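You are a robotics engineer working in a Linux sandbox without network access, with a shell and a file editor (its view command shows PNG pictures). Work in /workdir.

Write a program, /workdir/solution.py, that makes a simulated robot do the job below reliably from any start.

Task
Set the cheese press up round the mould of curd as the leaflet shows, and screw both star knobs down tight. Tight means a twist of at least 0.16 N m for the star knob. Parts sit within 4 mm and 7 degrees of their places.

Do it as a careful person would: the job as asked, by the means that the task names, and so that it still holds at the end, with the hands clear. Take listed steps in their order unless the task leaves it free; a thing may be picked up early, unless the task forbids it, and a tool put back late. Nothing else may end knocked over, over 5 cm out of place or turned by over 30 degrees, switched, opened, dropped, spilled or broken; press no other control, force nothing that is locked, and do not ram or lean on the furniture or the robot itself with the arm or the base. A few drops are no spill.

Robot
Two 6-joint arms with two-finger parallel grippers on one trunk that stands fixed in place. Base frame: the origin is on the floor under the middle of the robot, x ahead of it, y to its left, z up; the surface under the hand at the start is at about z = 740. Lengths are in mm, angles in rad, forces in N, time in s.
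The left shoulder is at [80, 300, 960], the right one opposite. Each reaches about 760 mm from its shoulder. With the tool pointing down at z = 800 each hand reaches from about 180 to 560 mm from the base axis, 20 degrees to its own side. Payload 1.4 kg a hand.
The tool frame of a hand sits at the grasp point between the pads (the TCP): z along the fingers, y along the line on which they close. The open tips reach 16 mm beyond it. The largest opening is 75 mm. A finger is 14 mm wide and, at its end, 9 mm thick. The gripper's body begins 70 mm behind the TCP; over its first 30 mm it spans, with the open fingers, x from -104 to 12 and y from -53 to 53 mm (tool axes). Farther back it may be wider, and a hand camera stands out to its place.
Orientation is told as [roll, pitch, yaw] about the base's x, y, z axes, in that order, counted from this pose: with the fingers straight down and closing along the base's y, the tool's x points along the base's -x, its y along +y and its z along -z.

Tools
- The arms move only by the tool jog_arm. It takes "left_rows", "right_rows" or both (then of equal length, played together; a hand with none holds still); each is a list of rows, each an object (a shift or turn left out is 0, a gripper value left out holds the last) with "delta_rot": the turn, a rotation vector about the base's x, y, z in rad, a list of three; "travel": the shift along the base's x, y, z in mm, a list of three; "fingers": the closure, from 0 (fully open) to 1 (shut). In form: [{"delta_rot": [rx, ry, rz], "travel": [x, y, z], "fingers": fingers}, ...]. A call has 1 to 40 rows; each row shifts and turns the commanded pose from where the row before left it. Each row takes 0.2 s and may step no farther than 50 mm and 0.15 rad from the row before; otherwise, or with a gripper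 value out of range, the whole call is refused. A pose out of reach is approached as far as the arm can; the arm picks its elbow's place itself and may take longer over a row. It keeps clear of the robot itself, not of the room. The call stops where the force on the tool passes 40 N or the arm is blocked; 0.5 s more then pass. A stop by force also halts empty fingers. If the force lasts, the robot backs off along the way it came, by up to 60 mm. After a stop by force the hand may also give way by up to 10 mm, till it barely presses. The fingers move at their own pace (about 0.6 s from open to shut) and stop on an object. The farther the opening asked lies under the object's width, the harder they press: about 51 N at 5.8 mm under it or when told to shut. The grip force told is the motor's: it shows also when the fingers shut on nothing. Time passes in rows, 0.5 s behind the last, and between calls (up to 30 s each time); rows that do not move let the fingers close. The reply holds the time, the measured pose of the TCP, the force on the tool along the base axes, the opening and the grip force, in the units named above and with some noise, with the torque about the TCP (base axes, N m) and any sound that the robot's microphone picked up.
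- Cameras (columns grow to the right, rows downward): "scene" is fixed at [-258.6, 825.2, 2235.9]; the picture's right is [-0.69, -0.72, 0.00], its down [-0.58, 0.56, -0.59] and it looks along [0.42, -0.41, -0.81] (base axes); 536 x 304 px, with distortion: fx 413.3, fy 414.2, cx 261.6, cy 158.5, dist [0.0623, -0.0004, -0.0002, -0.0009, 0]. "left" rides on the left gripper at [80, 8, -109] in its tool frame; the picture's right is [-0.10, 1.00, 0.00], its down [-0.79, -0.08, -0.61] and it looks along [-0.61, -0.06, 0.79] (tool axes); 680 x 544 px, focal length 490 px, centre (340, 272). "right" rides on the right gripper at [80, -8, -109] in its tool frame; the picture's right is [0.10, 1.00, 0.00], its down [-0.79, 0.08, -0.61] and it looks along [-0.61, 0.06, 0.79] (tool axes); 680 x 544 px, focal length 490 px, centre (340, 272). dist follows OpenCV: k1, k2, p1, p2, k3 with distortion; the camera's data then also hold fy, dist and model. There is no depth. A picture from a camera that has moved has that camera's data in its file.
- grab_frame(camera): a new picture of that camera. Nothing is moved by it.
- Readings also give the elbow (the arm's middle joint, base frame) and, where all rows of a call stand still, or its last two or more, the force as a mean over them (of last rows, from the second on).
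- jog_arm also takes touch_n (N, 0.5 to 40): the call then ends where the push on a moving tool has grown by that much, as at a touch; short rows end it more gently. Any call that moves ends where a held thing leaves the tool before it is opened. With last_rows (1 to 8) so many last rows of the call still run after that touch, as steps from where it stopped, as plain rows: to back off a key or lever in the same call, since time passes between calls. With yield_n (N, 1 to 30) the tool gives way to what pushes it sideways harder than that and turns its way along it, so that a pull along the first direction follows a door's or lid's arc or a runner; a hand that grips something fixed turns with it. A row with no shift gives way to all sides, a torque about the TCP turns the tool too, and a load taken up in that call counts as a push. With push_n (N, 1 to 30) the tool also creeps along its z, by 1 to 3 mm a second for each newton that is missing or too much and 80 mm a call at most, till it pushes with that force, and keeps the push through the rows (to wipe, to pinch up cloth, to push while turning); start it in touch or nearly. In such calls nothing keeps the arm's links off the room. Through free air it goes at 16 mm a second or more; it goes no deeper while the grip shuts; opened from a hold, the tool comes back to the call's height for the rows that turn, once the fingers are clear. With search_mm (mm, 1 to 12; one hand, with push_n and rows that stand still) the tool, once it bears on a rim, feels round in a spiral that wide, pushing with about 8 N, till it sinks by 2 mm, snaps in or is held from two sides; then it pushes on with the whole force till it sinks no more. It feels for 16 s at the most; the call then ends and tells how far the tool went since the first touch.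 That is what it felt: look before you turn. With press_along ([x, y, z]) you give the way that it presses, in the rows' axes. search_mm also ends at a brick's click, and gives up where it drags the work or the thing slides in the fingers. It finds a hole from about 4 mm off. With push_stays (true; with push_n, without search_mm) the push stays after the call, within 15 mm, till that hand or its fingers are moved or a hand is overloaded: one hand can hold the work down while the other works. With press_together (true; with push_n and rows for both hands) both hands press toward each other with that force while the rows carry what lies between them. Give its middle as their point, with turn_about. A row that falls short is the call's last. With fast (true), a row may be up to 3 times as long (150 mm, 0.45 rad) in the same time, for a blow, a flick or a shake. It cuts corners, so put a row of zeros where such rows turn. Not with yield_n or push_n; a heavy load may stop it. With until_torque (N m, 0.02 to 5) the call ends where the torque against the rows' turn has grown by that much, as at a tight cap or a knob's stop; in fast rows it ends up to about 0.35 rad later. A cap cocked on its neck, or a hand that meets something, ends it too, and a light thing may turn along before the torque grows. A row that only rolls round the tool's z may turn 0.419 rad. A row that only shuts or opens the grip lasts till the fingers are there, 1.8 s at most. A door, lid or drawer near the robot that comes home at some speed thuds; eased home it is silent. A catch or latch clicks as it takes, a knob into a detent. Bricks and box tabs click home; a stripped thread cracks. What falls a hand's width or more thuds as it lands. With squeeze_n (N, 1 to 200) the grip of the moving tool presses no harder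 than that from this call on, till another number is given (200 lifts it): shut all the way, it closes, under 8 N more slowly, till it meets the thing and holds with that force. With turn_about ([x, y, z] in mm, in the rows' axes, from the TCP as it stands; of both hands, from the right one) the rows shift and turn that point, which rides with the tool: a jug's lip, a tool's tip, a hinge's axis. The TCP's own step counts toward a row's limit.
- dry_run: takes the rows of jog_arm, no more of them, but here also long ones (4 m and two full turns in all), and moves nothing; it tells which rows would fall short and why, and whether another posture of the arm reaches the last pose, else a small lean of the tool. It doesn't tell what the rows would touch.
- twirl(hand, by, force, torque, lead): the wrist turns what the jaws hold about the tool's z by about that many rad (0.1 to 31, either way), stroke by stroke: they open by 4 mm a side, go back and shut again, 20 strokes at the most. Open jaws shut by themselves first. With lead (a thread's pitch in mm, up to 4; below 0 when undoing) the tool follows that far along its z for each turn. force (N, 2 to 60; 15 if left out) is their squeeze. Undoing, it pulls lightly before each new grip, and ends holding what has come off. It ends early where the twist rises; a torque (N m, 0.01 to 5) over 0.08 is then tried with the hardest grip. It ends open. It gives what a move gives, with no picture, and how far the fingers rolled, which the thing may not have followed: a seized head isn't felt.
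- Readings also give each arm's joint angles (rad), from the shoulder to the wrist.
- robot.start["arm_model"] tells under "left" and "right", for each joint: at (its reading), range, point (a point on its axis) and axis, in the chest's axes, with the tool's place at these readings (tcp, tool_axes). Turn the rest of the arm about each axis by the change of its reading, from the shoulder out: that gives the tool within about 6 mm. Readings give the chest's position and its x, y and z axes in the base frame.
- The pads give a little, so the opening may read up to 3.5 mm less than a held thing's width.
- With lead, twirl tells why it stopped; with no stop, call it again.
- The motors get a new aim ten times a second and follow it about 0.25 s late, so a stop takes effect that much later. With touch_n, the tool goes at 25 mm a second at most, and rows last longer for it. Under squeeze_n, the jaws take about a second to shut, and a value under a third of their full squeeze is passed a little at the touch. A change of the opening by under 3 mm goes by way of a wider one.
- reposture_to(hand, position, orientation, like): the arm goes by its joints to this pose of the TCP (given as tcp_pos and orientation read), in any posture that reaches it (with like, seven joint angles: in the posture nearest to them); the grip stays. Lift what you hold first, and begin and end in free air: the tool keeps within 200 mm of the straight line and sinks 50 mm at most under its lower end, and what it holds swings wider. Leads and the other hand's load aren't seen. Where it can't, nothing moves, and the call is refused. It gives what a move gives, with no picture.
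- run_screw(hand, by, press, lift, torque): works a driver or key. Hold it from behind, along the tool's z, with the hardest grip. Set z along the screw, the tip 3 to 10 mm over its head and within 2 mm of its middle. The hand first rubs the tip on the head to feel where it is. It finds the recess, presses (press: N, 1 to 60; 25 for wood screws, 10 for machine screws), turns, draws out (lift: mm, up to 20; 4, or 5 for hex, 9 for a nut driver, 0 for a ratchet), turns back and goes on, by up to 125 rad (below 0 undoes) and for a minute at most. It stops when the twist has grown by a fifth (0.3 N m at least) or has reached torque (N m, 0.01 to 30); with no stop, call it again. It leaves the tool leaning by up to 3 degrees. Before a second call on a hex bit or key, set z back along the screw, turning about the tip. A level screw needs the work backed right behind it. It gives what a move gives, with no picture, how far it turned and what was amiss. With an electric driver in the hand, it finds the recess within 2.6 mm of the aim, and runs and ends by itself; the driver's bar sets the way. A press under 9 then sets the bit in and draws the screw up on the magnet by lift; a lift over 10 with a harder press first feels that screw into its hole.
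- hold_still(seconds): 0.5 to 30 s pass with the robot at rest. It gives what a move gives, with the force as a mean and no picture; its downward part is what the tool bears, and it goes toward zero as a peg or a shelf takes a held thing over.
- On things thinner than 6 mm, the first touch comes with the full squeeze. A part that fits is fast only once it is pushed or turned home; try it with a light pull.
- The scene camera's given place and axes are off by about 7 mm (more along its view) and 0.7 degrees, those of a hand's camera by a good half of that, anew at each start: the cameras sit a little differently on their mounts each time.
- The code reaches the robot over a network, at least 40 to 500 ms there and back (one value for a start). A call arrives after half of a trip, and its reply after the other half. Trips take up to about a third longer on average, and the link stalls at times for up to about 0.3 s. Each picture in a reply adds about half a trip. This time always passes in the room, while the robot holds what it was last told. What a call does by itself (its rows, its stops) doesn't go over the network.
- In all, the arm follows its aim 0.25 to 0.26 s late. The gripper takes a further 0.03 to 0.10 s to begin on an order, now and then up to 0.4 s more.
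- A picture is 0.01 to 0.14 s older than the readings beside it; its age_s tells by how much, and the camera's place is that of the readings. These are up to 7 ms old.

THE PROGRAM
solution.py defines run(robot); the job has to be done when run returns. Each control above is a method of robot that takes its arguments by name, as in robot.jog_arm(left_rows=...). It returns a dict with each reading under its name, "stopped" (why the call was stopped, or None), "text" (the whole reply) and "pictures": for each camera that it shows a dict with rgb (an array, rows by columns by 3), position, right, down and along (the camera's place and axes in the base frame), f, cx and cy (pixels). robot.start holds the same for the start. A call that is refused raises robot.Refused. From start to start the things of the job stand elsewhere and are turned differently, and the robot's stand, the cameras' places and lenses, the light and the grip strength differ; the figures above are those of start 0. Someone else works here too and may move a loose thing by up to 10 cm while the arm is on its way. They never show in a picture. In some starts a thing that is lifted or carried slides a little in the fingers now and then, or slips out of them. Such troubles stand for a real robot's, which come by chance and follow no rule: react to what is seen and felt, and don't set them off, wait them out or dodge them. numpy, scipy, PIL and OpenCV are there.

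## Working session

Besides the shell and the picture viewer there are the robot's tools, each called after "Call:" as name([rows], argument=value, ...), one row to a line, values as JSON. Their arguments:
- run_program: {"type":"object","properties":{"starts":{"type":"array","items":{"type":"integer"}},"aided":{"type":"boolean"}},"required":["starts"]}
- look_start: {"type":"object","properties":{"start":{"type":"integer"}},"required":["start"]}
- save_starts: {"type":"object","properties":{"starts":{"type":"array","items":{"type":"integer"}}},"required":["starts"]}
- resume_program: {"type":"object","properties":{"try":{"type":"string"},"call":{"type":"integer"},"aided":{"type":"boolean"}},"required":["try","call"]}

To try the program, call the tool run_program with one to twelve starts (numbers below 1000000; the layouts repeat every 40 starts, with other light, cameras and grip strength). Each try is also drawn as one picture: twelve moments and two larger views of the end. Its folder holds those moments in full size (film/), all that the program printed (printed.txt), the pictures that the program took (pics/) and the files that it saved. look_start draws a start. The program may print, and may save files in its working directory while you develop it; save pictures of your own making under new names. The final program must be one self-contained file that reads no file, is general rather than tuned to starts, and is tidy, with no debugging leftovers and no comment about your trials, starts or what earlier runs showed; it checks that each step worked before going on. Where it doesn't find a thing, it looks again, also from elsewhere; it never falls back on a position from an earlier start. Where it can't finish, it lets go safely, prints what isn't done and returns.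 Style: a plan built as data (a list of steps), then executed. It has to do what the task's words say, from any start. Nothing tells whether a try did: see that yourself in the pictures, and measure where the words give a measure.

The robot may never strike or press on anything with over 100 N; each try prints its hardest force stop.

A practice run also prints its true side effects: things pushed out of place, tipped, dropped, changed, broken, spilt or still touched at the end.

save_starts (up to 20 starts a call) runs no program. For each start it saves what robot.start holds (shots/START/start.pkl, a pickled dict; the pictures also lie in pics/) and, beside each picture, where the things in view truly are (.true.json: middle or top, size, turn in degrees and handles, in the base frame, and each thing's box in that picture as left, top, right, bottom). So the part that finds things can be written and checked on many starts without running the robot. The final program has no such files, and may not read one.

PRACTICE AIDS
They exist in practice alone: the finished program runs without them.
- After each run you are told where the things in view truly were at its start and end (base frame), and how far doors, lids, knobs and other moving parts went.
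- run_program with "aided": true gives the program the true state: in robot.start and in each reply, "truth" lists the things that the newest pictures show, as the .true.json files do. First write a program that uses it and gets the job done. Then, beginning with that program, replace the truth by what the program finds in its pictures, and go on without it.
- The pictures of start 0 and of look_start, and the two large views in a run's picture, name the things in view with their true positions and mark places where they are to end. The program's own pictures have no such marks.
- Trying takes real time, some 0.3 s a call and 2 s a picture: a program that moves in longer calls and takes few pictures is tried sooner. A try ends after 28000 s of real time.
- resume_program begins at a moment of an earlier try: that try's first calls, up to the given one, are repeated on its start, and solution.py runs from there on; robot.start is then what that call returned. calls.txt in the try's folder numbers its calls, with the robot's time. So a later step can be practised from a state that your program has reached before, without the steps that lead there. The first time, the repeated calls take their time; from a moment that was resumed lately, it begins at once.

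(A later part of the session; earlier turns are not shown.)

```bash
cd /workdir; ls; ls src src_v014; wc -l src/*.py; cat /tmp/bash_jobs.1000/b175e702ce62/rc; tail -50 /tmp/a; tail -50 /tmp/b; ps aux | grep python | head
```

```text
dev
pics
runs
shots
solution.py
src
src_v014
start0
src:
a_kin.py
b_shapes.py
c_parts.py
d_vision.py
e_calib.py
f_find.py
g_room.py
h_plan.py
i_hand.py
j_job.py

src_v014:
a_kin.py
b_shapes.py
c_parts.py
d_vision.py
e_calib.py
f_find.py
g_room.py
h_plan.py
i_hand.py
j_job.py
  199 src/a_kin.py
  176 src/b_shapes.py
  115 src/c_parts.py
  172 src/d_vision.py
  116 src/e_calib.py
   77 src/f_find.py
  142 src/g_room.py
  243 src/h_plan.py
  107 src/i_hand.py
  426 src/j_job.py
 1773 total
014_start42 [True, True, True, True] 140s 11 knob 4.1/-0 y2; coll 5.0/-1; coll 5.5/-1; spri 4.0/-0 y-22; spri 0.9/1 y11; moul 1.8/1; tray 2.3/0 y-1; bar 1.3/1 y-0; knob 4.6/1 y0; foll 1.9/1; bloc 3.3/-1
014_start47 [True, True, True, True] 125s 11 moul 1.8/1; bar 2.4/1 y1; knob 3.5/-1 y-6; coll 3.4/-2; spri 2.2/1 y-21; spri 2.9/1 y-91; tray 2.8/1 y0; coll 3.1/-2; knob 2.3/2 y-1; foll 1.8/2; bloc 2.5/2
014_start61 [True, True, True, True] 126s 10 bar 2.8/-0 y0; bloc 2.7/-0; moul 3.9/1; knob 2.0/-0 y-1; tray 3.2/0 y0; knob 3.6/2 y-2; spri 1.7/1 y-39; coll 0.8/-0; spri 2.4/-1 y6; foll 3.1/1
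013_start2 [True, True, True, True] 143s 12 knob 4.7/-1 y3; coll 5.5/-2; coll 6.0/-1; spri 4.4/0 y23; spri 0.9/2 y-34; moul 1.4/1; tray 2.2/2 y-1; bar 0.9/1 y-1; bar 117.9/-0 y-1; knob 4.2/2 y-0; foll 1.0/1; bloc 1.4/0
014_start54 [True, True, True, True] 144s 10 bar 3.1/1 y1; bloc 2.6/1; spri 2.8/1 y-0; knob 2.2/1 y1; tray 2.4/1 y0; knob 4.8/1 y0; coll 2.5/-0; spri 4.5/-0 y-104; foll 1.9/2; moul 2.5/1
014_start65 [True, True, True, True] 142s 11 moul 2.8/1; knob 1.5/-1 y1; coll 1.8/-0; spri 3.1/-0 y-48; bar 1.2/1 y1; tray 2.4/0 y0; knob 2.2/1 y1; coll 0.5/-1; spri 1.9/0 y-37; foll 2.1/1; bloc 2.9/-0
014_start71 [True, True, True, True] 126s 10 spri 0.9/1 y92; bar 1.5/0 y-0; tray 2.9/-1 y-0; knob 1.9/0 y-0; coll 0.0/-1; coll 0.9/-1; spri 0.8/-1 y-7; moul 0.8/3; foll 2.7/1; bloc 3.3/-2
013_start17 [True, True, True, True] 126s 11 knob 0.4/2 y0; knob 2.5/3 y-1; coll 2.3/-1; coll 2.8/-1; spri 2.2/1 y25; spri 1.9/-1 y12; bar 36.0/-0 y0; tray 1.3/0 y-0; moul 1.7/2; bloc 2.6/2; foll 0.2/1
agent     5113  0.0  0.0   4320  2652 ?        S    12:50   0:00 grep pythoncat: /tmp/bash_jobs.1000/b175e702ce62/rc: No such file or directory
```

```bash
cd /workdir; cat src/a_kin.py src/b_shapes.py src/c_parts.py
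```

```text
"""Sets up the cheese press as its leaflet shows and screws both star knobs tight.

The hand cameras do all the finding. Each arm is first calibrated on the press itself; every part is then
measured on the table, again in the fingers, and against its place before it is lowered.
Lengths are in mm, angles in rad. A body's origin is the middle of its underside.
"""
from contextlib import suppress
from copy import copy
from dataclasses import dataclass
from functools import lru_cache
from itertools import compress, islice, product

import cv2
import numpy as np
from scipy.optimize import least_squares
from scipy.sparse.csgraph import dijkstra
from scipy.spatial import ConvexHull
from scipy.spatial.transform import Rotation

TABLE = 740.0
AHEAD, LEFT, UP = np.eye(3)
DEG = np.pi / 180
SIDES = {"left": 1, "right": -1}


class Trouble(Exception):
    """A step did not work out."""


# ---------------------------------------------------------------- geometry and kinematics

def unit(v):
    return v / np.linalg.norm(v, axis=-1, keepdims=True)


def dot(a, b):
    return (a * b).sum(-1, keepdims=True)


def turn(rotvec):
    return cv2.Rodrigues(np.asarray(rotvec, float))[0]


def rotvec(R):
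    return Rotation.from_matrix(R).as_rotvec()


def yawed(angle):
    return turn(UP * angle)


def heading(v):
    return np.arctan2(v[1], v[0])


def wrap(angle, period=2 * np.pi):
    return (angle + period / 2) % period - period / 2


def lean(R):
    """The angle between a body's axis and the vertical."""
    return np.arccos(np.clip(R[2, 2], -1, 1))


FINGERS_DOWN = np.diag([-1.0, 1.0, -1.0])


def tool_axes(yaw, tilt, roll=0.0):
    """The tool leaning by tilt from straight down toward the heading yaw, closing level unless rolled."""
    return yawed(yaw) @ turn([0, -tilt, 0]) @ yawed(roll) @ FINGERS_DOWN


@dataclass
class Pose:
    p: np.ndarray
    R: np.ndarray

    def __matmul__(self, other):
        return Pose(self.p + (self.R @ other.p[..., None])[..., 0], self.R @ other.R)

    def inverse(self):
        return Pose(-self.R.T @ self.p, self.R.T)

    def world(self, points):
        return np.asarray(points, float) @ self.R.T + self.p

    def local(self, points):
        return (points - self.p) @ self.R

    def shifted(self, by):
        return Pose(self.p + by, self.R)

    def swung(self, angle, centre):
        """Turned about the vertical through centre."""
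        return Pose(centre + yawed(angle) @ (self.p - centre), yawed(angle) @ self.R)

    def way_to(self, other, step, angle_step):
        """Evenly spaced poses up to the other one."""
        shift, spin = other.p - self.p, rotvec(other.R @ self.R.T)
        n = int(np.ceil(max(np.linalg.norm(shift) / step, np.linalg.norm(spin) / angle_step, 1)))
        return [Pose(self.p + shift * k / n, turn(spin * k / n) @ self.R) for k in range(1, n + 1)]


def upright(x, y, z=TABLE, yaw=0.0):
    return Pose(np.array([x, y, z], float), yawed(yaw))


def spun(pose, angle):
    """Turned about its own axis."""
    return Pose(pose.p, pose.R @ yawed(angle))


def stacked(poses):
    """Many poses as one, for working on all of them at once."""
    return Pose(np.array([pose.p for pose in poses]), np.array([pose.R for pose in poses]))


ORIGIN = upright(0, 0, 0)

UPPER_ARM, FOREARM, ELBOW_ZERO, WRIST = 264.0, 252.24, 0.2401, 74.0
TOOL_SIDE, TOOL_LENGTH = 44.0, 166.3
JOINT_LOW = np.array([-2.4, -1.3, 0.68, -1.45, 0.25, -1.95])
JOINT_HIGH = np.array([2.4, 1.9, 2.85, 1.45, 2.89, 1.95])
HOME_JOINTS = np.array([0, 0.473, 1.623, 1.049, np.pi / 2, 0])
SAG = np.array([0, 1.0e-3, 1.2e-3, 5e-3, 15e-3, 0])  # rad per N m of gravity torque


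def arm_base(side):
    return np.array([60.0, 300.0 * SIDES[side], 960.0])


def forward(side, q):
    """The tool's pose, and the places of the elbow and both wrist joints."""
    s, q = SIDES[side], q.T[..., None]
    out, across = np.cos(q[0]) * AHEAD - s * np.sin(q[0]) * LEFT, s * np.sin(q[0]) * AHEAD + np.cos(q[0]) * LEFT
    fore, tilt = q[1] + q[2] - ELBOW_ZERO, np.pi - q[1] - q[2] - q[3]
    swing, roll = s * (q[4] - np.pi / 2), -s * q[5]
    down, back = np.sin(tilt) * out - np.cos(tilt) * UP, -np.cos(tilt) * out - np.sin(tilt) * UP
    elbow = arm_base(side) + 20 * out + UPPER_ARM * (np.sin(q[1]) * out + np.cos(q[1]) * UP)
    wrist = elbow + FOREARM * (np.sin(fore) * out + np.cos(fore) * UP)
    knuckle = wrist + WRIST * down
    z, sideways = np.cos(swing) * down + np.sin(swing) * across, np.cos(swing) * across - np.sin(swing) * down
    x, y = np.cos(roll) * back + np.sin(roll) * sideways, np.cos(roll) * sideways - np.sin(roll) * back
    return Pose(knuckle + TOOL_LENGTH * z + TOOL_SIDE * x, np.stack([x, y, z], -1)), np.array([elbow, wrist, knuckle])


def joints_for(side, tool):
    """The joint angles for a tool pose; beyond the arm's length, those of the stretched arm."""
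    s, (x, y, z) = SIDES[side], (tool.R[..., k] for k in range(3))
    knuckle = tool.p - TOOL_LENGTH * z - TOOL_SIDE * x - arm_base(side)
    azimuth = np.arctan2(dot(knuckle, LEFT), dot(knuckle, AHEAD))
    out, across = np.cos(azimuth) * AHEAD + np.sin(azimuth) * LEFT, np.cos(azimuth) * LEFT - np.sin(azimuth) * AHEAD
    tilt, swing = np.arctan2(dot(z, out), -dot(z, UP)), np.arcsin(dot(z, across).clip(-1, 1))
    a, b = dot(knuckle, out) - 20 - WRIST * np.sin(tilt), dot(knuckle, UP) + WRIST * np.cos(tilt)
    bend = np.arccos(((a * a + b * b - UPPER_ARM ** 2 - FOREARM ** 2) / (2 * UPPER_ARM * FOREARM)).clip(-1, 1))
    shoulder = np.arctan2(a, b) - np.arctan2(FOREARM * np.sin(bend), UPPER_ARM + FOREARM * np.cos(bend))
    elbow, back = bend + ELBOW_ZERO, -np.cos(tilt) * out - np.sin(tilt) * UP
    return np.concatenate([-s * azimuth, shoulder, elbow, np.pi - tilt - shoulder - elbow, np.pi / 2 + s * swing,
                           -s * np.arctan2(-dot(back, y), dot(back, x))], -1)


def gravity_torques(q):
    q = q.T
    tilt, swing = np.pi - q[1] - q[2] - q[3], q[4] - np.pi / 2
    wrist = np.sin(tilt) * (0.94 + 0.52 * np.cos(swing))
    elbow, none = wrist + 4.8 * np.sin(q[1] + q[2] - ELBOW_ZERO), 0 * wrist
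    return np.array([none, elbow + 7.8 * np.sin(q[1]), elbow, wrist, -0.52 * np.sin(swing) * np.cos(tilt), none]).T


class ArmModel:
    """Links what an arm reads to where its tool and camera truly are."""

    # The usual size and the spread of: the joints' offsets, the camera's shift and turn, the tool's error in the
    # home posture, the base's lean, and the tool's shift on the wrist
    USUAL = np.r_[np.zeros(12), -1.1, 0, 0.6, 0, -0.0175, 0.5, 0, -1.3]
    SPREAD = np.r_[0.007, 0.006, 0.007, 0.04, 0.03, 0.045, [3.5] * 3, [0.004] * 3, 1, 1, 1.3, 0.0045, 0.0065, [1.1] * 3]

    def __init__(self, side):
        k = -SIDES[side]
        axes = np.array([[0.0976 * k, 0.9952, 0], [-0.7869, 0.0772 * k, -0.6122], [-0.6093, 0.0597 * k, 0.7907]])
        self.side = side
        self.given_mount = Pose(np.array([80, -7.8 * k, -109.2]), Rotation.from_matrix(axes.T).as_matrix())
        self.set_errors(self.USUAL)

    def set_errors(self, errors):
        self.errors, self.base, self.tip = errors, Pose(np.zeros(3), turn([*errors[15:17], 0])), upright(*errors[17:])
        self.base.p = errors[12:15] + forward(self.side, HOME_JOINTS)[0].p - self.true_tool(HOME_JOINTS).p
        self.mount = Pose(self.given_mount.p + errors[6:9], turn(errors[9:12]) @ self.given_mount.R)

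    def true_tool(self, q):
        return self.base @ forward(self.side, q + self.errors[:6] + SAG * gravity_torques(q))[0] @ self.tip

    def true_joints(self, true_tool):
        return joints_for(self.side, self.base.inverse() @ true_tool @ self.tip.inverse())

    def joints(self, true_tool):
        """The joint readings at which the tool truly has this pose."""
        q = self.true_joints(true_tool) - self.errors[:6]
        return q - SAG * gravity_torques(q - SAG * gravity_torques(q))


# ---------------------------------------------------------------- solids and their visible edges

def signed_distance(*excess):
    """The distance to a solid, from how far points lie beyond each of its bounds."""
    excess = np.array(excess)
    return np.minimum(excess.max(0), 0) + np.sqrt((np.maximum(excess, 0) ** 2).sum(0))


def span_between(start, way, low, high):
    """Where rays enter and leave a layer, as fractions of their way."""
    way = np.where(np.abs(way) < 1e-6, 1e-6, way)
    a, b = (low + 0.2 - start) / way, (high - 0.2 - start) / way
    return np.minimum(a, b), np.maximum(a, b)


def span_in_circle(start, way, radius):
    a, b = (way ** 2).sum(1) + 1e-9, way @ start
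    half = np.sqrt(np.maximum(b * b - a * (start @ start - radius ** 2), 0))
    return (-b - half) / a, (-b + half) / a


@dataclass
class Drum:
    """An upright cylinder, or with a bore a tube."""
    radius: float
    low: float
    high: float
    bore: float = 0.0
    at: tuple = (0.0, 0.0)

    @property
    def reach(self):
        return np.hypot(np.hypot(*self.at) + self.radius, self.high)

    def distance(self, points):
        r, z = np.hypot(points[:, 0] - self.at[0], points[:, 1] - self.at[1]), points[:, 2]
        across = np.maximum(r - self.radius, self.bore - r) if self.bore else r - self.radius
        return signed_distance(across, np.maximum(self.low - z, z - self.high))

    def hides(self, eye, points):
        way, start = points - eye, eye[:2] - self.at
        a, b = span_between(eye[2], way[:, 2], self.low, self.high)
        c, d = span_in_circle(start, way[:, :2], self.radius - 0.2)
        enter, leave = np.maximum(np.maximum(a, c), 0), np.minimum(np.minimum(b, d), 1)
        if not self.bore:
            return enter < leave
        c, d = span_in_circle(start, way[:, :2], self.bore + 0.2)
        return (enter < leave) & ((enter < c) | (leave > d))


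class Box:
    def __init__(self, low, high, frame=ORIGIN):
        self.low, self.high, self.frame = np.array(low, float), np.array(high, float), frame
        self.corners = frame.world(list(product(*zip(low, high))))
        self.reach = np.linalg.norm(self.corners, axis=1).max()

    def distance(self, points):
        points = self.frame.local(points)
        return signed_distance(*np.maximum(self.low - points, points - self.high).T)

    def hides(self, eye, points):
        a, b = span_between(self.frame.local(eye), (points - eye) @ self.frame.R, self.low, self.high)
        return np.maximum(a.max(1), 0) < np.minimum(b.min(1), 1)

    def edges(self, spacing=6.0):
        pairs = [[i, i | bit] for i in range(8) for bit in (1, 2, 4) if not i & bit]
        return np.vstack([path(self.corners[pair], spacing) for pair in pairs])


class Hull:
    """The convex solid round some points."""

    def __init__(self, points):
        self.faces, self.reach = ConvexHull(points).equations, np.linalg.norm(points, axis=1).max()

    def hides(self, eye, points):
        outside, inward = self.faces[:, :3] @ eye + self.faces[:, 3], (eye - points) @ self.faces[:, :3].T
        crossing = outside / np.where(np.abs(inward) < 1e-9, 1e-9, inward)
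        return np.where(inward > -1e-9, crossing, 0).max(1) < np.where(inward > -1e-9, 1, crossing).min(1).clip(max=1)


def path(corners, spacing=3.0, weight=1.0):
    """Edge samples along a polyline: rows of point, direction and weight."""
    corners, rows = np.array(corners, float), []
    for a, b in zip(corners, corners[1:]):
        n = int(np.ceil(np.linalg.norm(b - a) / spacing))
        rows += [np.r_[a + (b - a) * (k + 0.5) / n, unit(b - a), weight] for k in range(n)]
    return np.array(rows)


def ring(radius, z, at=(0, 0), weight=1.0):
    n = int(np.clip(3 * radius, 12, 72))
    a = np.arange(n) * 2 * np.pi / n
    return np.c_[at[0] + radius * np.cos(a), at[1] + radius * np.sin(a), np.full(n, z),
                 -np.sin(a), np.cos(a), np.zeros(n), np.full(n, weight)]


def flanks(drum, eye):
    """Edge samples along the two sides of a drum's silhouette."""
    toward = eye[:2] - drum.at
    half = np.arccos(min(drum.radius / np.linalg.norm(toward), 1))
    n = int(np.clip((drum.high - drum.low) / 2.5, 3, 36))
    z = np.tile(drum.low + (drum.high - drum.low) * (np.arange(n) + 0.5) / n, 2)
    a = np.repeat(heading(toward) + np.array([-half, half]), n)
    return np.c_[drum.at + drum.radius * np.c_[np.cos(a), np.sin(a)], z, np.tile([0, 0, 1, 1], (2 * n, 1))]


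class Shape:
    def __init__(self, solids, marks, rounds=()):
        self.solids, self.marks, self.rounds = solids, np.vstack([np.zeros((0, 7)), *marks]), rounds
        self.reach = max((solid.reach for solid in solids), default=0)

    def edges(self, eye):
        return np.vstack([self.marks] + [flanks(drum, eye) for drum in self.rounds])


class Coil(Shape):
    """A right-handed helix of round wire, of which only the silhouette counts."""

    def __init__(self, radius, wire, low, high, turns):
        super().__init__([Drum(radius, low + 3.5 * wire, high - 3.5 * wire)], [])
        a = np.linspace(0, 2 * np.pi * turns, int(36 * turns) + 1)
        self.line = np.c_[radius * np.cos(a), radius * np.sin(a), np.linspace(low + wire, high - wire, len(a))]
        self.along, self.wire = unit(np.gradient(self.line, axis=0)), wire

    def edges(self, eye):
        sight = self.line - eye
        aside = self.wire * unit(np.cross(self.along, sight))
        aside, line = np.vstack([aside, -aside]), np.tile(self.line, (2, 1))
        misses = (sight ** 2).sum(1) - (unit(line + 1.5 * aside - eye) @ sight.T) ** 2
        outermost = misses.min(1) > 1.4 * self.wire ** 2
        return np.c_[line + aside, np.tile(self.along, (2, 1)), np.ones(len(line))][outermost]


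class Star(Shape):
    """A head with six lobes on a hub."""

    def __init__(self, radius, hub, low, high):
        a = np.arange(37) * 10 * DEG
        self.rim = (radius - 2.4 * (1 - np.cos(6 * a)))[:, None] * np.c_[np.cos(a), np.sin(a)]
        self.low, self.high, hub = low, high, Drum(hub, 0, low)
        lobes = [Drum(4.6, low, high, at=at * (1 - 5 / radius)) for at in self.rim[:-1:6]]
        rims = [path(np.c_[self.rim, np.full(37, z)], 9) for z in (low, high)]
        super().__init__([hub, Drum(radius - 5, low, high), *lobes], [*rims, ring(hub.radius, 0)], [hub])

    def edges(self, eye):
        bearings = wrap(heading((self.rim - eye[:2]).T) - heading(-eye))
        sides = self.rim[[bearings.argmin(), bearings.argmax()]]
        return np.vstack([super().edges(eye)] + [path([(*at, self.low), (*at, self.high)], 2) for at in sides])


@dataclass
class Body:
    shape: Shape
    pose: Pose

    def distance(self, points):
        points = self.pose.local(points)
        return np.min([solid.distance(points) for solid in self.shape.solids], axis=0)

    def hides(self, eye, points):
        eye, points = self.pose.local(eye), self.pose.local(points)
        return np.any([np.zeros(len(points))] + [solid.hides(eye, points) for solid in self.shape.solids], axis=0)


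class Group:
    """Bodies that count as one shape."""

    def __init__(self, bodies):
        self.solids = bodies

    def edges(self, eye):
        rows = [(body.pose, body.shape.edges(body.pose.local(eye))) for body in self.solids]
        return np.vstack([np.c_[pose.world(e[:, :3]), e[:, 3:6] @ pose.R.T, e[:, 6]] for pose, e in rows])


# ---------------------------------------------------------------- the gripper, the press and its parts

FINGER_BACK = np.array([[6, 2.1, 15.6], [4.6, 7.8, -10.3], [6.1, 18.6, -40.2]])
FINGER_FRONT = np.array([[6, 0, 15.6], [-6.4, 0, 15.5], [-24.1, 0.5, -3.7], [-48, 1.6, -34.7]])


def both_fingers(points, opening):
    return [(np.asarray(points) + [0, opening / 2, 0]) * [1, sign, 1] for sign in (1, -1)]


def finger_shape(opening):
    return Shape([], [path(edge) for line in (FINGER_BACK, FINGER_FRONT) for edge in both_fingers(line, opening)])


def gripper_pieces(side, opening):
    """Convex pieces that together cover what a hand's camera sees of its gripper."""
    tip = [*FINGER_BACK[:2], *FINGER_FRONT[:3]]
    root = [FINGER_BACK[1], FINGER_FRONT[2], (4.6, 0, -10.3), (-56, 1.9, -45), (7, 24, -53), (7, 24, -75), (7, 0, -75)]
    rack = np.array(list(product((8, -30), (opening / 2 - 37, opening / 2 + 24), (-60, -80))))
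    return both_fingers(tip, opening) + both_fingers(root, opening) + [rack * [1, SIDES[side], 1]]


PALE_WOOD = ((28, 38), (0.26, 0.55), (0.45, 9))  # hue, saturation, brightness against the table's
BOARD = np.array([69.7, 112, 21.8])
RODS, ROD_TOP = [(0, 88), (0, -88)], 212.0
PEGS, SCREWS = list(product((47.4, -47.4), repeat=2)), list(product((56, -56), (98, -98)))


def press_shape():
    board = Box(BOARD * [-1, -1, 0.1], BOARD)
    rods = [drum for at in RODS for drum in (Drum(4.9, 27, 160, at=at), Drum(4.6, 160, ROD_TOP, at=at))]
    flanges = [Drum(9, BOARD[2], 27, at=at) for at in RODS]
    pegs = [Drum(3.6, BOARD[2], 34, at=at) for at in PEGS]
    marks = [ring(r, z, at, 0.5) for r, z in ((9, 27), (3.3, ROD_TOP)) for at in RODS]
    marks += [ring(4, BOARD[2], at, 0.5) for at in SCREWS]
    rounds = rods + [Drum(3.6, BOARD[2], 30, at=at) for at in PEGS]
    return Shape([board, *rods, *flanges, *pegs], [board.edges(), *marks], rounds)


PRESS = press_shape()


@dataclass(eq=False)
class Part:
    """A kind of loose part: how it looks and how it is held."""
    name: str
    shape: Shape
    radius: float
    height: float
    colour: tuple  # hue, saturation and brightness ranges
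    patch: tuple  # half length, half width and height of the patch that has this colour
    period: float  # the turn after which it looks the same; 0 if it is round
    width: float  # between the pads
    grips: tuple  # where the pads' middle goes, for a tool that heads along the part's x
    least_tilt: float = -np.inf  # of the tool that brings it to its place

    @property
    def bulk(self):
        """The shape that the hands keep clear of."""
        return Shape([Drum(self.radius, 0, self.height)], []) if self.radius < 25 else self.shape


def tray_shape():
    wall = Drum(62, 0, 21.6, 58)
    ribs = [Box((45.3, -2, 5), (58, 2, 12.6), upright(0, 0, 0, k * 60 * DEG)) for k in range(6)]
    rings = [ring(62, 21.6), ring(58, 21.6), ring(62, 1.8, weight=0.4), ring(58, 5, weight=0.5)]
    return Shape([wall, Drum(62, 0, 5), *ribs], rings + [rib.edges(5) * [1, 1, 1, 1, 1, 1, 0.4] for rib in ribs], [wall])


def mould_shape():
    wall = Drum(44, 0, 77.5, 40.3)
    rings = [ring(44, 77.5), ring(41.4, 77.5, weight=0.6), ring(44, 1.8), ring(40.3, 51, weight=0.4)]
    return Shape([wall, Drum(44, 0, 51)], rings, [wall])


def follower_shape():
    disc, stem = Drum(38.8, 0, 10.8), Drum(11.7, 10.8, 41.3)
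    rings = [ring(38.8, 10.8), ring(38.8, 1.5), ring(11.7, 10.8), ring(7.2, 46)]
    return Shape([disc, stem, Drum(7.2, 10.8, 46)], rings, [disc, stem])


def bar_shape():
    bar = Box((-106, -17.8, 0), (106, 17.8, 17.7))
    return Shape([bar], [bar.edges()] + [ring(r, 17.7, at[::-1]) for at in RODS for r in (9.7, 7.8)])


def sleeve(radius, low, high, bore=0.0):
    drum = Drum(radius, low, high, bore)
    return Shape([drum], [ring(radius, low), ring(radius, high)] + [ring(bore, high)] * bool(bore), [drum])


def leaflet_shape():
    """An A3 sheet on a wedge, in the sheet's own frame, with the large picture of the press from above."""
    frames = [[(0, y0, z0), (0, y1, z0), (0, y1, z1), (0, y0, z1), (0, y0, z0)]
              for y0, y1, z0, z1 in ((-210, 210, 2, 297), (-155, -44, 12, 81))]
    return Shape([Box((0, -210, 0), (180, 210, 297))], [path(frames[0], 12), path(frames[1], 5)])


LEAFLET, LEAFLET_LEAN = leaflet_shape(), Pose(np.zeros(3), turn([0, 27 * DEG, 0]))
DARK_WOOD, YELLOW = ((10, 28), (0.25, 0.7), (0.1, 9)), ((33, 58), (0.5, 1), (0.2, 9))
TRAY = Part("whey tray", tray_shape(), 62, 22, ((213, 236), (0.28, 1), (0.1, 9)), (62, 62, 14), 60 * DEG,
            4, ((-4, 60, 17), (-4, -60, 17)))
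MOULD = Part("mould", mould_shape(), 44, 78, ((24, 56), (0.09, 0.3), (0.4, 9)), (38, 38, 66), 0,
             4, ((-2, 42, 70), (-2, -42, 70), (4, 41, 73), (4, -41, 73)))
FOLLOWER = Part("follower", follower_shape(), 39, 46, YELLOW, (39, 39, 8), 0, 22.5, ((0, 0, 35),))
BLOCK = Part("pusher block", sleeve(25.7, 0.5, 41.5), 26, 42, DARK_WOOD, (26, 26, 21), 0, 52, ((0, 0, 28), (0, 0, 34)))
BAR = Part("bar", bar_shape(), 108, 18, DARK_WOOD, (106, 18, 14), np.pi,
           36, ((0, 0, 14), (-30, 0, 14), (-55, 0, 14), (-85, 0, 14)))
SPRING = Part("spring", Coil(8.6, 1.65, -0.7, 32.7, 6), 11, 32, ((90, 170), (0.16, 1), (0.1, 9)), (11, 11, 16),
              2 * np.pi, 21, ((0, 0, 21), (-3, 0, 28)))
COLLAR = Part("collar", sleeve(14.4, 0, 15.8, 6.9), 14.5, 16, YELLOW, (14, 14, 8), 0, 29, ((0, 0, 14), (-3, 0, 16)))
KNOB = Part("star knob", Star(21, 10.4, 12.3, 27.6), 21, 28, ((0, 360), (0, 0.35), (0, 0.68)), (19, 19, 20),
            60 * DEG, 38, ((4, 0, 19), (0, 0, 23)), least_tilt=40 * DEG)
```

```bash
cd /workdir; cat src/d_vision.py src/e_calib.py
```

```text
# ---------------------------------------------------------------- pictures

EDGE_CONTRAST = 2.0
OPPONENT_COLOURS = np.array([[33, 34, 33], [110, -110, 0], [55, 55, -110]], np.float32)


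def sample(image, pixels):
    pixels = np.asarray(pixels, np.float32)
    if pixels.ndim == 2:
        return sample(image, pixels[:, None])[:, 0]
    return cv2.remap(image, pixels[..., 0], pixels[..., 1], cv2.INTER_LINEAR)


def table_grey(rgb):
    """The colour of the bare table in a picture that shows much of it."""
    colours = rgb[::4, ::4].reshape(-1, 3) + 4.0
    colours = colours[(colours.mean(1) > 70) & (colours.mean(1) < 235)]
    tints, tint = np.log(colours[:, [0, 2]] / colours[:, [1]]), np.array([0.03, -0.04])
    for spread in (0.15, 0.1, 0.06):
        near = np.linalg.norm(tints - tint, axis=1) < spread
        tint = np.median(tints[near], axis=0)
    return np.median(colours[near, 1]) * np.exp([tint[0], 0, tint[1]])


def in_colour(hsv, colour):
    low, high = np.array(colour).T
    return ((hsv >= low) & (hsv <= high)).all(-1)


class View:
    """A hand camera's picture, with the readings that place it."""

    def __init__(self, picture, model, joints, opening, grey):
        self.model, self.joints, self.opening = model, joints, opening
        self.focal, self.centre = picture["f"], np.array([picture["cx"], picture["cy"]]) - 0.5
        balanced = (picture["rgb"] / grey).astype(np.float32)
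        self.hsv = cv2.cvtColor(cv2.blur(balanced, (3, 3)), cv2.COLOR_RGB2HSV)
        self.tones = cv2.transform(np.sqrt(cv2.GaussianBlur(balanced, (0, 0), 0.7) + 0.05), OPPONENT_COLOURS)
        self.place()

    def place(self, margin=4):
        """Takes the camera's pose from the arm's model and masks the gripper."""
        self.tool = self.model.true_tool(self.joints)
        self.camera = self.tool @ self.model.mount
        covered = np.zeros(self.hsv.shape[:2], np.uint8)
        for piece in gripper_pieces(self.model.side, self.opening):
            hull = cv2.convexHull(self.project(self.tool.world(piece)).round().astype(np.int32))
            cv2.fillConvexPoly(covered, hull, 1)
        covered[-30:] = 1
        self.free = 1 - cv2.dilate(covered, np.ones((2 * margin + 1,) * 2, np.uint8)).astype(np.float32)
        self.in_front = []

    def between_fingers(self):
        """The same view for a thing in the grip, which may stand before the fingers as well as behind them."""
        view = copy(self)
        view.free = np.ones_like(self.free)
        pieces = gripper_pieces(self.model.side, self.opening + 3)
        view.in_front = [Body(Shape([Hull(piece) for piece in pieces], []), self.tool)]
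        return view

    def project(self, points, camera=None):
        ahead = (camera or self.camera).local(points)
        return self.focal * ahead[..., :2] / np.maximum(ahead[..., 2:], 1) + self.centre

    def on_level(self, pixels, z):
        """Where the rays of these pixels meet the height z."""
        flat = (np.asarray(pixels, float) - self.centre) / self.focal
        rays = np.concatenate([flat, np.ones_like(flat[..., :1])], axis=-1) @ self.camera.R.T
        return self.camera.p + rays * (z - self.camera.p[2]) / np.minimum(rays[..., 2:], -1e-3)

    def shows(self, points, others=()):
        seen = sample(self.free, self.project(points)) > 0.99
        for body in (*others, *self.in_front):
            seen &= ~body.hides(self.camera.p, points)
        return seen

    def outline(self, body, others=()):
        """The body's edge samples in sight: points, pixels, normals in the picture, weights."""
        edges = body.shape.edges(body.pose.local(self.camera.p))
        edges = edges[self.shows(body.pose.world(edges[:, :3]), [body, *others])]
        points = body.pose.world(edges[:, :3])
        pixels = self.project(points)
        along = self.project(points + 0.1 * edges[:, 3:6] @ body.pose.R.T) - pixels
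        return points, pixels, unit(along[:, ::-1] * [-1, 1] + 1e-12), edges[:, 6]

    def nearest_edges(self, pixels, normals, blur):
        """How far along each normal the likeliest edge lies, and how clear it is (0 to 1)."""
        reach = np.ceil(2.5 * blur) + 1
        offsets = np.arange(-reach, reach + 0.1, 0.5)
        lines = pixels[:, None] + offsets[:, None] * normals[:, None]
        beside = (normals[:, ::-1] * [1, -1])[:, None]
        tones = sum(sample(self.tones, lines + k * beside) for k in (-1.5, 0, 1.5)) / 3
        step = np.linalg.norm(tones[:, 2:] - tones[:, :-2], axis=2)
        before, middle, after = step[:, :-2], step[:, 1:-1], step[:, 2:]
        peaks = (middle >= before) & (middle > after) & (sample(self.free, lines)[:, 2:-2] > 0.99)
        clear = peaks * middle ** 2 / (middle ** 2 + EDGE_CONTRAST ** 2)
        fine = offsets[2:-2] + 0.25 * np.clip((before - after) / np.minimum(before - 2 * middle + after, -1e-6), -1, 1)
        best = np.arange(len(pixels)), (clear * np.exp(-0.5 * (offsets[2:-2] / (1.5 * blur)) ** 2)).argmax(1)
        return fine[best], clear[best]

    def on_edges(self, pixels, normals, weights, blur=1.0):
        """For each try (a column of pixels), the share of an outline that lies on edges."""
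        slopes = [cv2.GaussianBlur(cv2.Sobel(self.tones, -1, k, 1 - k, scale=blur ** 0.5 / 8), (0, 0), blur)
                  for k in (1, 0)]
        step = sum(sample(slope, pixels) * normals[:, k, None, None] for k, slope in enumerate(slopes))
        step, counted = (step ** 2).sum(2), sample(self.free, pixels) * weights[:, None]
        return (counted * step / (step + EDGE_CONTRAST ** 2)).sum(0) / (counted.sum(0) + 0.15 * weights.sum())


@dataclass
class Match:
    pose: Pose
    score: float  # the share of the outline in sight that lies on edges
    samples: int  # how much of the outline is in sight
    stray: float = 0.0  # how unlikely the pose was beforehand

    @property
    def merit(self):
        return self.score - 0.008 * self.stray


def fit(view, body, spread, others=(), frame=None, start=None):
    """Lays a body's outline on a picture's edges.

    spread tells how far the body may be off: three shifts and three turns in frame (the base's axes at the
    body if left out). The search begins at the pose start.
    """
    frame = frame or Pose(body.pose.p, np.eye(3))
    first = frame.inverse() @ (start or body.pose) @ body.pose.inverse() @ frame
    prior, x = np.diag(np.maximum(spread, 1e-6) ** -2.0), np.r_[first.p, rotvec(first.R)]

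    def moved():
        return frame @ Pose(x[:3], turn(x[3:])) @ frame.inverse() @ body.pose

    for blur in (5, 3.5, 2.5, 1.5, 1, 1)[bool(start):]:
        points, pixels, normals, weights = view.outline(Body(body.shape, moved()), others)
        if len(points) < 6:
            return Match(body.pose, 0.0, 0)
        gaps, clear = view.nearest_edges(pixels, normals, blur)
        slope = np.stack([((view.project(points + 0.01 * axis) - pixels) * normals).sum(1) * 100
                          for axis in frame.R.T], axis=1)
        slope, change = np.c_[slope, np.cross(frame.local(points) - x[:3], slope)], np.zeros(6)
        for tolerance in (1, 0.7, 0.5, 0.5):
            trust = weights * clear / (1 + ((gaps - slope @ change) / (tolerance * blur)) ** 2) ** 2 / (2 * blur) ** 2
            change = np.linalg.solve(slope.T @ (slope * trust[:, None]) + prior, slope.T @ (trust * gaps) - prior @ x)
        x = x + change
    agrees = np.abs(gaps - slope @ change) < 1.2
    return Match(moved(), float((weights * clear * agrees).sum() / weights.sum()), len(points), x @ prior @ x)


def fit_widely(view, body, spread, others=(), frame=None, colour=None, count=4):
    """Like fit, for a body that may be off by much more than the width of its edges; returns several matches."""
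    frame, outline = frame or Pose(body.pose.p, np.eye(3)), view.outline(body, others)
    if len(outline[0]) < 6:
        return [Match(body.pose, 0.0, 0)]
    points, _, normals, weights = (column[::len(column) // 90 + 1] for column in outline)
    moves = np.random.default_rng(0).normal(size=(1000 * count, 6))
    likely, moves = -0.004 * (moves ** 2).sum(1), moves * spread
    turns = Rotation.from_rotvec(moves[:, 3:]).as_matrix()
    pixels = view.project(frame.world((turns @ frame.local(points).T).transpose(2, 0, 1) + moves[:, :3]))
    likely += view.on_edges(pixels, normals, weights, np.clip(pixels.std(1).mean() / 7, 1, 2.5))
    if colour:
        likely += 0.4 * sample(in_colour(view.hsv, colour).astype(np.float32), 0.9 * pixels + 0.1 * pixels.mean(0)).mean(0)
    matches = []
    for _ in range(count):
        k = likely.argmax()
        start = frame @ Pose(moves[k, :3], turns[k]) @ frame.inverse() @ body.pose
        matches.append(fit(view, body, spread, others, frame, start))
        likely[np.abs(pixels - pixels[:, [k]]).mean((0, 2)) < 2.5] = -np.inf
    return matches + [fit(view, body, spread, others, frame)]


# ---------------------------------------------------------------- calibration on the press

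@dataclass(eq=False)
class Sighting:
    """Pixels at which a view shows known points of the press, or of the fingers."""
    view: View
    points: np.ndarray
    pixels: np.ndarray
    of_press: bool


def sighting(view, body, frame, of_press):
    points, pixels = view.outline(body)[:2]
    some = np.linspace(0, len(points) - 1, 24).astype(int)
    return Sighting(view, frame.local(points[some]), pixels[some], of_press)


def sight_fingers(view):
    """Finds the open fingers in a picture; None if they are not plain to see."""
    view.free[:] = 1
    fingers = Body(finger_shape(view.opening), view.tool)
    best = max(fit_widely(view, fingers, [6, 6, 6, 0.004, 0.004, 0.004], count=8), key=lambda match: match.score)
    return sighting(view, Body(fingers.shape, best.pose), best.pose, False) if best.score > 0.7 else None


def find_board(view):
    """The rough pose of the press, from the patch of pale wood that is most like its board."""
    wood = cv2.morphologyEx(in_colour(view.hsv, PALE_WOOD).astype(np.uint8), cv2.MORPH_OPEN, np.ones((5, 5)))
    grid = np.stack(np.meshgrid(np.arange(150, 850, 4.0), np.arange(-500, 500, 4.0), TABLE + BOARD[2]), -1)[:, :, 0]
    votes = sample((2 * wood.astype(np.float32) - 1) * view.free, view.project(grid))
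    around = np.stack(np.meshgrid(*[np.arange(-136, 137, 4.0)] * 2, 0.0), -1)[:, :, 0]
    best, pose = 700, None
    for yaw in np.arange(-30, 31, 2) * DEG:
        board = (np.abs(around @ yawed(yaw)) < BOARD + 2).all(-1).astype(np.float32)
        total = cv2.filter2D(votes, -1, board, borderType=cv2.BORDER_CONSTANT)
        if total.max() > best:
            best, pose = total.max(), upright(*grid.reshape(-1, 3)[total.argmax(), :2], yaw=yaw)
    return pose


def snap_to_studs(view, pose):
    """Corrects a rough pose of the press by the pegs and screws that dot its board."""
    wood = cv2.morphologyEx(in_colour(view.hsv, PALE_WOOD).astype(np.uint8), cv2.MORPH_OPEN, np.ones((2, 2)))
    count, labels, stats, centres = cv2.connectedComponentsWithStats(1 - wood, connectivity=4)
    dots = {True: [], False: []}
    for k in np.flatnonzero((stats[:, 4] > 15) & (stats[:, 4] < 900)):
        scale = view.focal / np.linalg.norm(view.on_level(centres[k], TABLE + BOARD[2]) - view.camera.p)
        if 12 < stats[k, 4] / scale ** 2 < 170 and stats[k, 2:4].max() < 20 * scale:
            saturation, value = np.median(view.hsv[labels == k], axis=0)[1:]
            dots[bool(value < 0.65 and saturation > 0.3)].append(centres[k])
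    studs = [((*at, BOARD[2] + 5), True) for at in PEGS] + [((*at, BOARD[2]), False) for at in SCREWS]
    spread, x = np.array([15, 15, 12, 0.07, 0.07, 0.07]), np.zeros(6)

    def moved(x):
        return Pose(pose.p + x[:3], turn(x[3:]) @ pose.R)

    for gate in (24, 14, 6):
        pairs = []
        for stud, dark in studs:
            place = moved(x).world(stud)
            gaps = [np.linalg.norm(view.on_level(dot, place[2]) - place) for dot in dots[dark]]
            if min(gaps, default=gate) < gate:
                pairs.append((stud, dots[dark][np.argmin(gaps)]))
        if len(pairs) < 3:
            break
        points, pixels = map(np.array, zip(*pairs))
        x = least_squares(lambda x: np.r_[(view.project(moved(x).world(points)) - pixels).ravel(), x / spread],
                          x, loss="soft_l1", x_scale=spread).x
    return moved(x)


def sight_press(view, rough):
    """Finds the press in a picture, near a rough pose; None if it is not plain to see."""
    best = max((fit(view, Body(PRESS, pose), [10, 10, 10, 0.07, 0.07, 0.07])
                for pose in (snap_to_studs(view, rough), rough)), key=lambda match: match.score)
    return sighting(view, Body(PRESS, best.pose), best.pose, True) if best.score > 0.74 and best.samples > 110 else None


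def calibrate(models, sightings, press):
    """Sets the arms' errors so that all sightings agree; returns the press's pose and each sighting's miss."""
    size = len(ArmModel.SPREAD)

    def misses(x):
        for k, model in enumerate(models):
            model.set_errors(x[3 + k * size:3 + (k + 1) * size].copy())
        result = []
        for seen in sightings:
            tool = seen.view.model.true_tool(seen.view.joints)
            frame = upright(x[0], x[1], yaw=x[2]) if seen.of_press else tool
            result.append(seen.view.project(frame.world(seen.points), tool @ seen.view.model.mount) - seen.pixels)
        return np.array(result)

    spread = np.concatenate([[200, 200, 0.5]] + [ArmModel.SPREAD] * len(models))
    start = np.concatenate([[*press.p[:2], heading(press.R[:, 0])]] + [model.errors for model in models])
    expected = np.concatenate([start[:3]] + [ArmModel.USUAL] * len(models))
    noise = np.array([4.0 if seen.of_press else 1.0 for seen in sightings])[:, None, None]
    x = least_squares(lambda x: np.r_[(misses(x) / noise).ravel(), (x - expected) / spread], start,
                      x_scale=spread, loss="soft_l1", f_scale=1.5, ftol=1e-4).x
    return upright(x[0], x[1], yaw=x[2]), np.sqrt((misses(x) ** 2).sum(2).mean(1))


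def find_leaflet(views, press):
    """The pose of the leaflet that stands behind the press."""
    shifts = np.array(list(product(np.arange(60, 150, 2.5), np.arange(-280, 281, 2.5), [0]))) @ press.R.T
    tries = []
    for yaw in np.arange(-6, 7, 1.5) * DEG:
        sheet, total = press @ upright(0, 0, 0, yaw) @ LEAFLET_LEAN, 0
        points, along = sheet.world(LEAFLET.marks[::2, :3]), LEAFLET.marks[::2, 3:6] @ sheet.R.T
        for view in views:
            middle = points + shifts.mean(0)
            normals = unit((view.project(middle + along) - view.project(middle))[:, ::-1] * [-1, 1] + 1e-9)
            total = total + view.on_edges(view.project(points[:, None] + shifts), normals, np.ones(len(points)))
        tries.append((total.max(), sheet.shifted(shifts[total.argmax()])))
    return max(tries, key=lambda entry: entry[0])[1]
```

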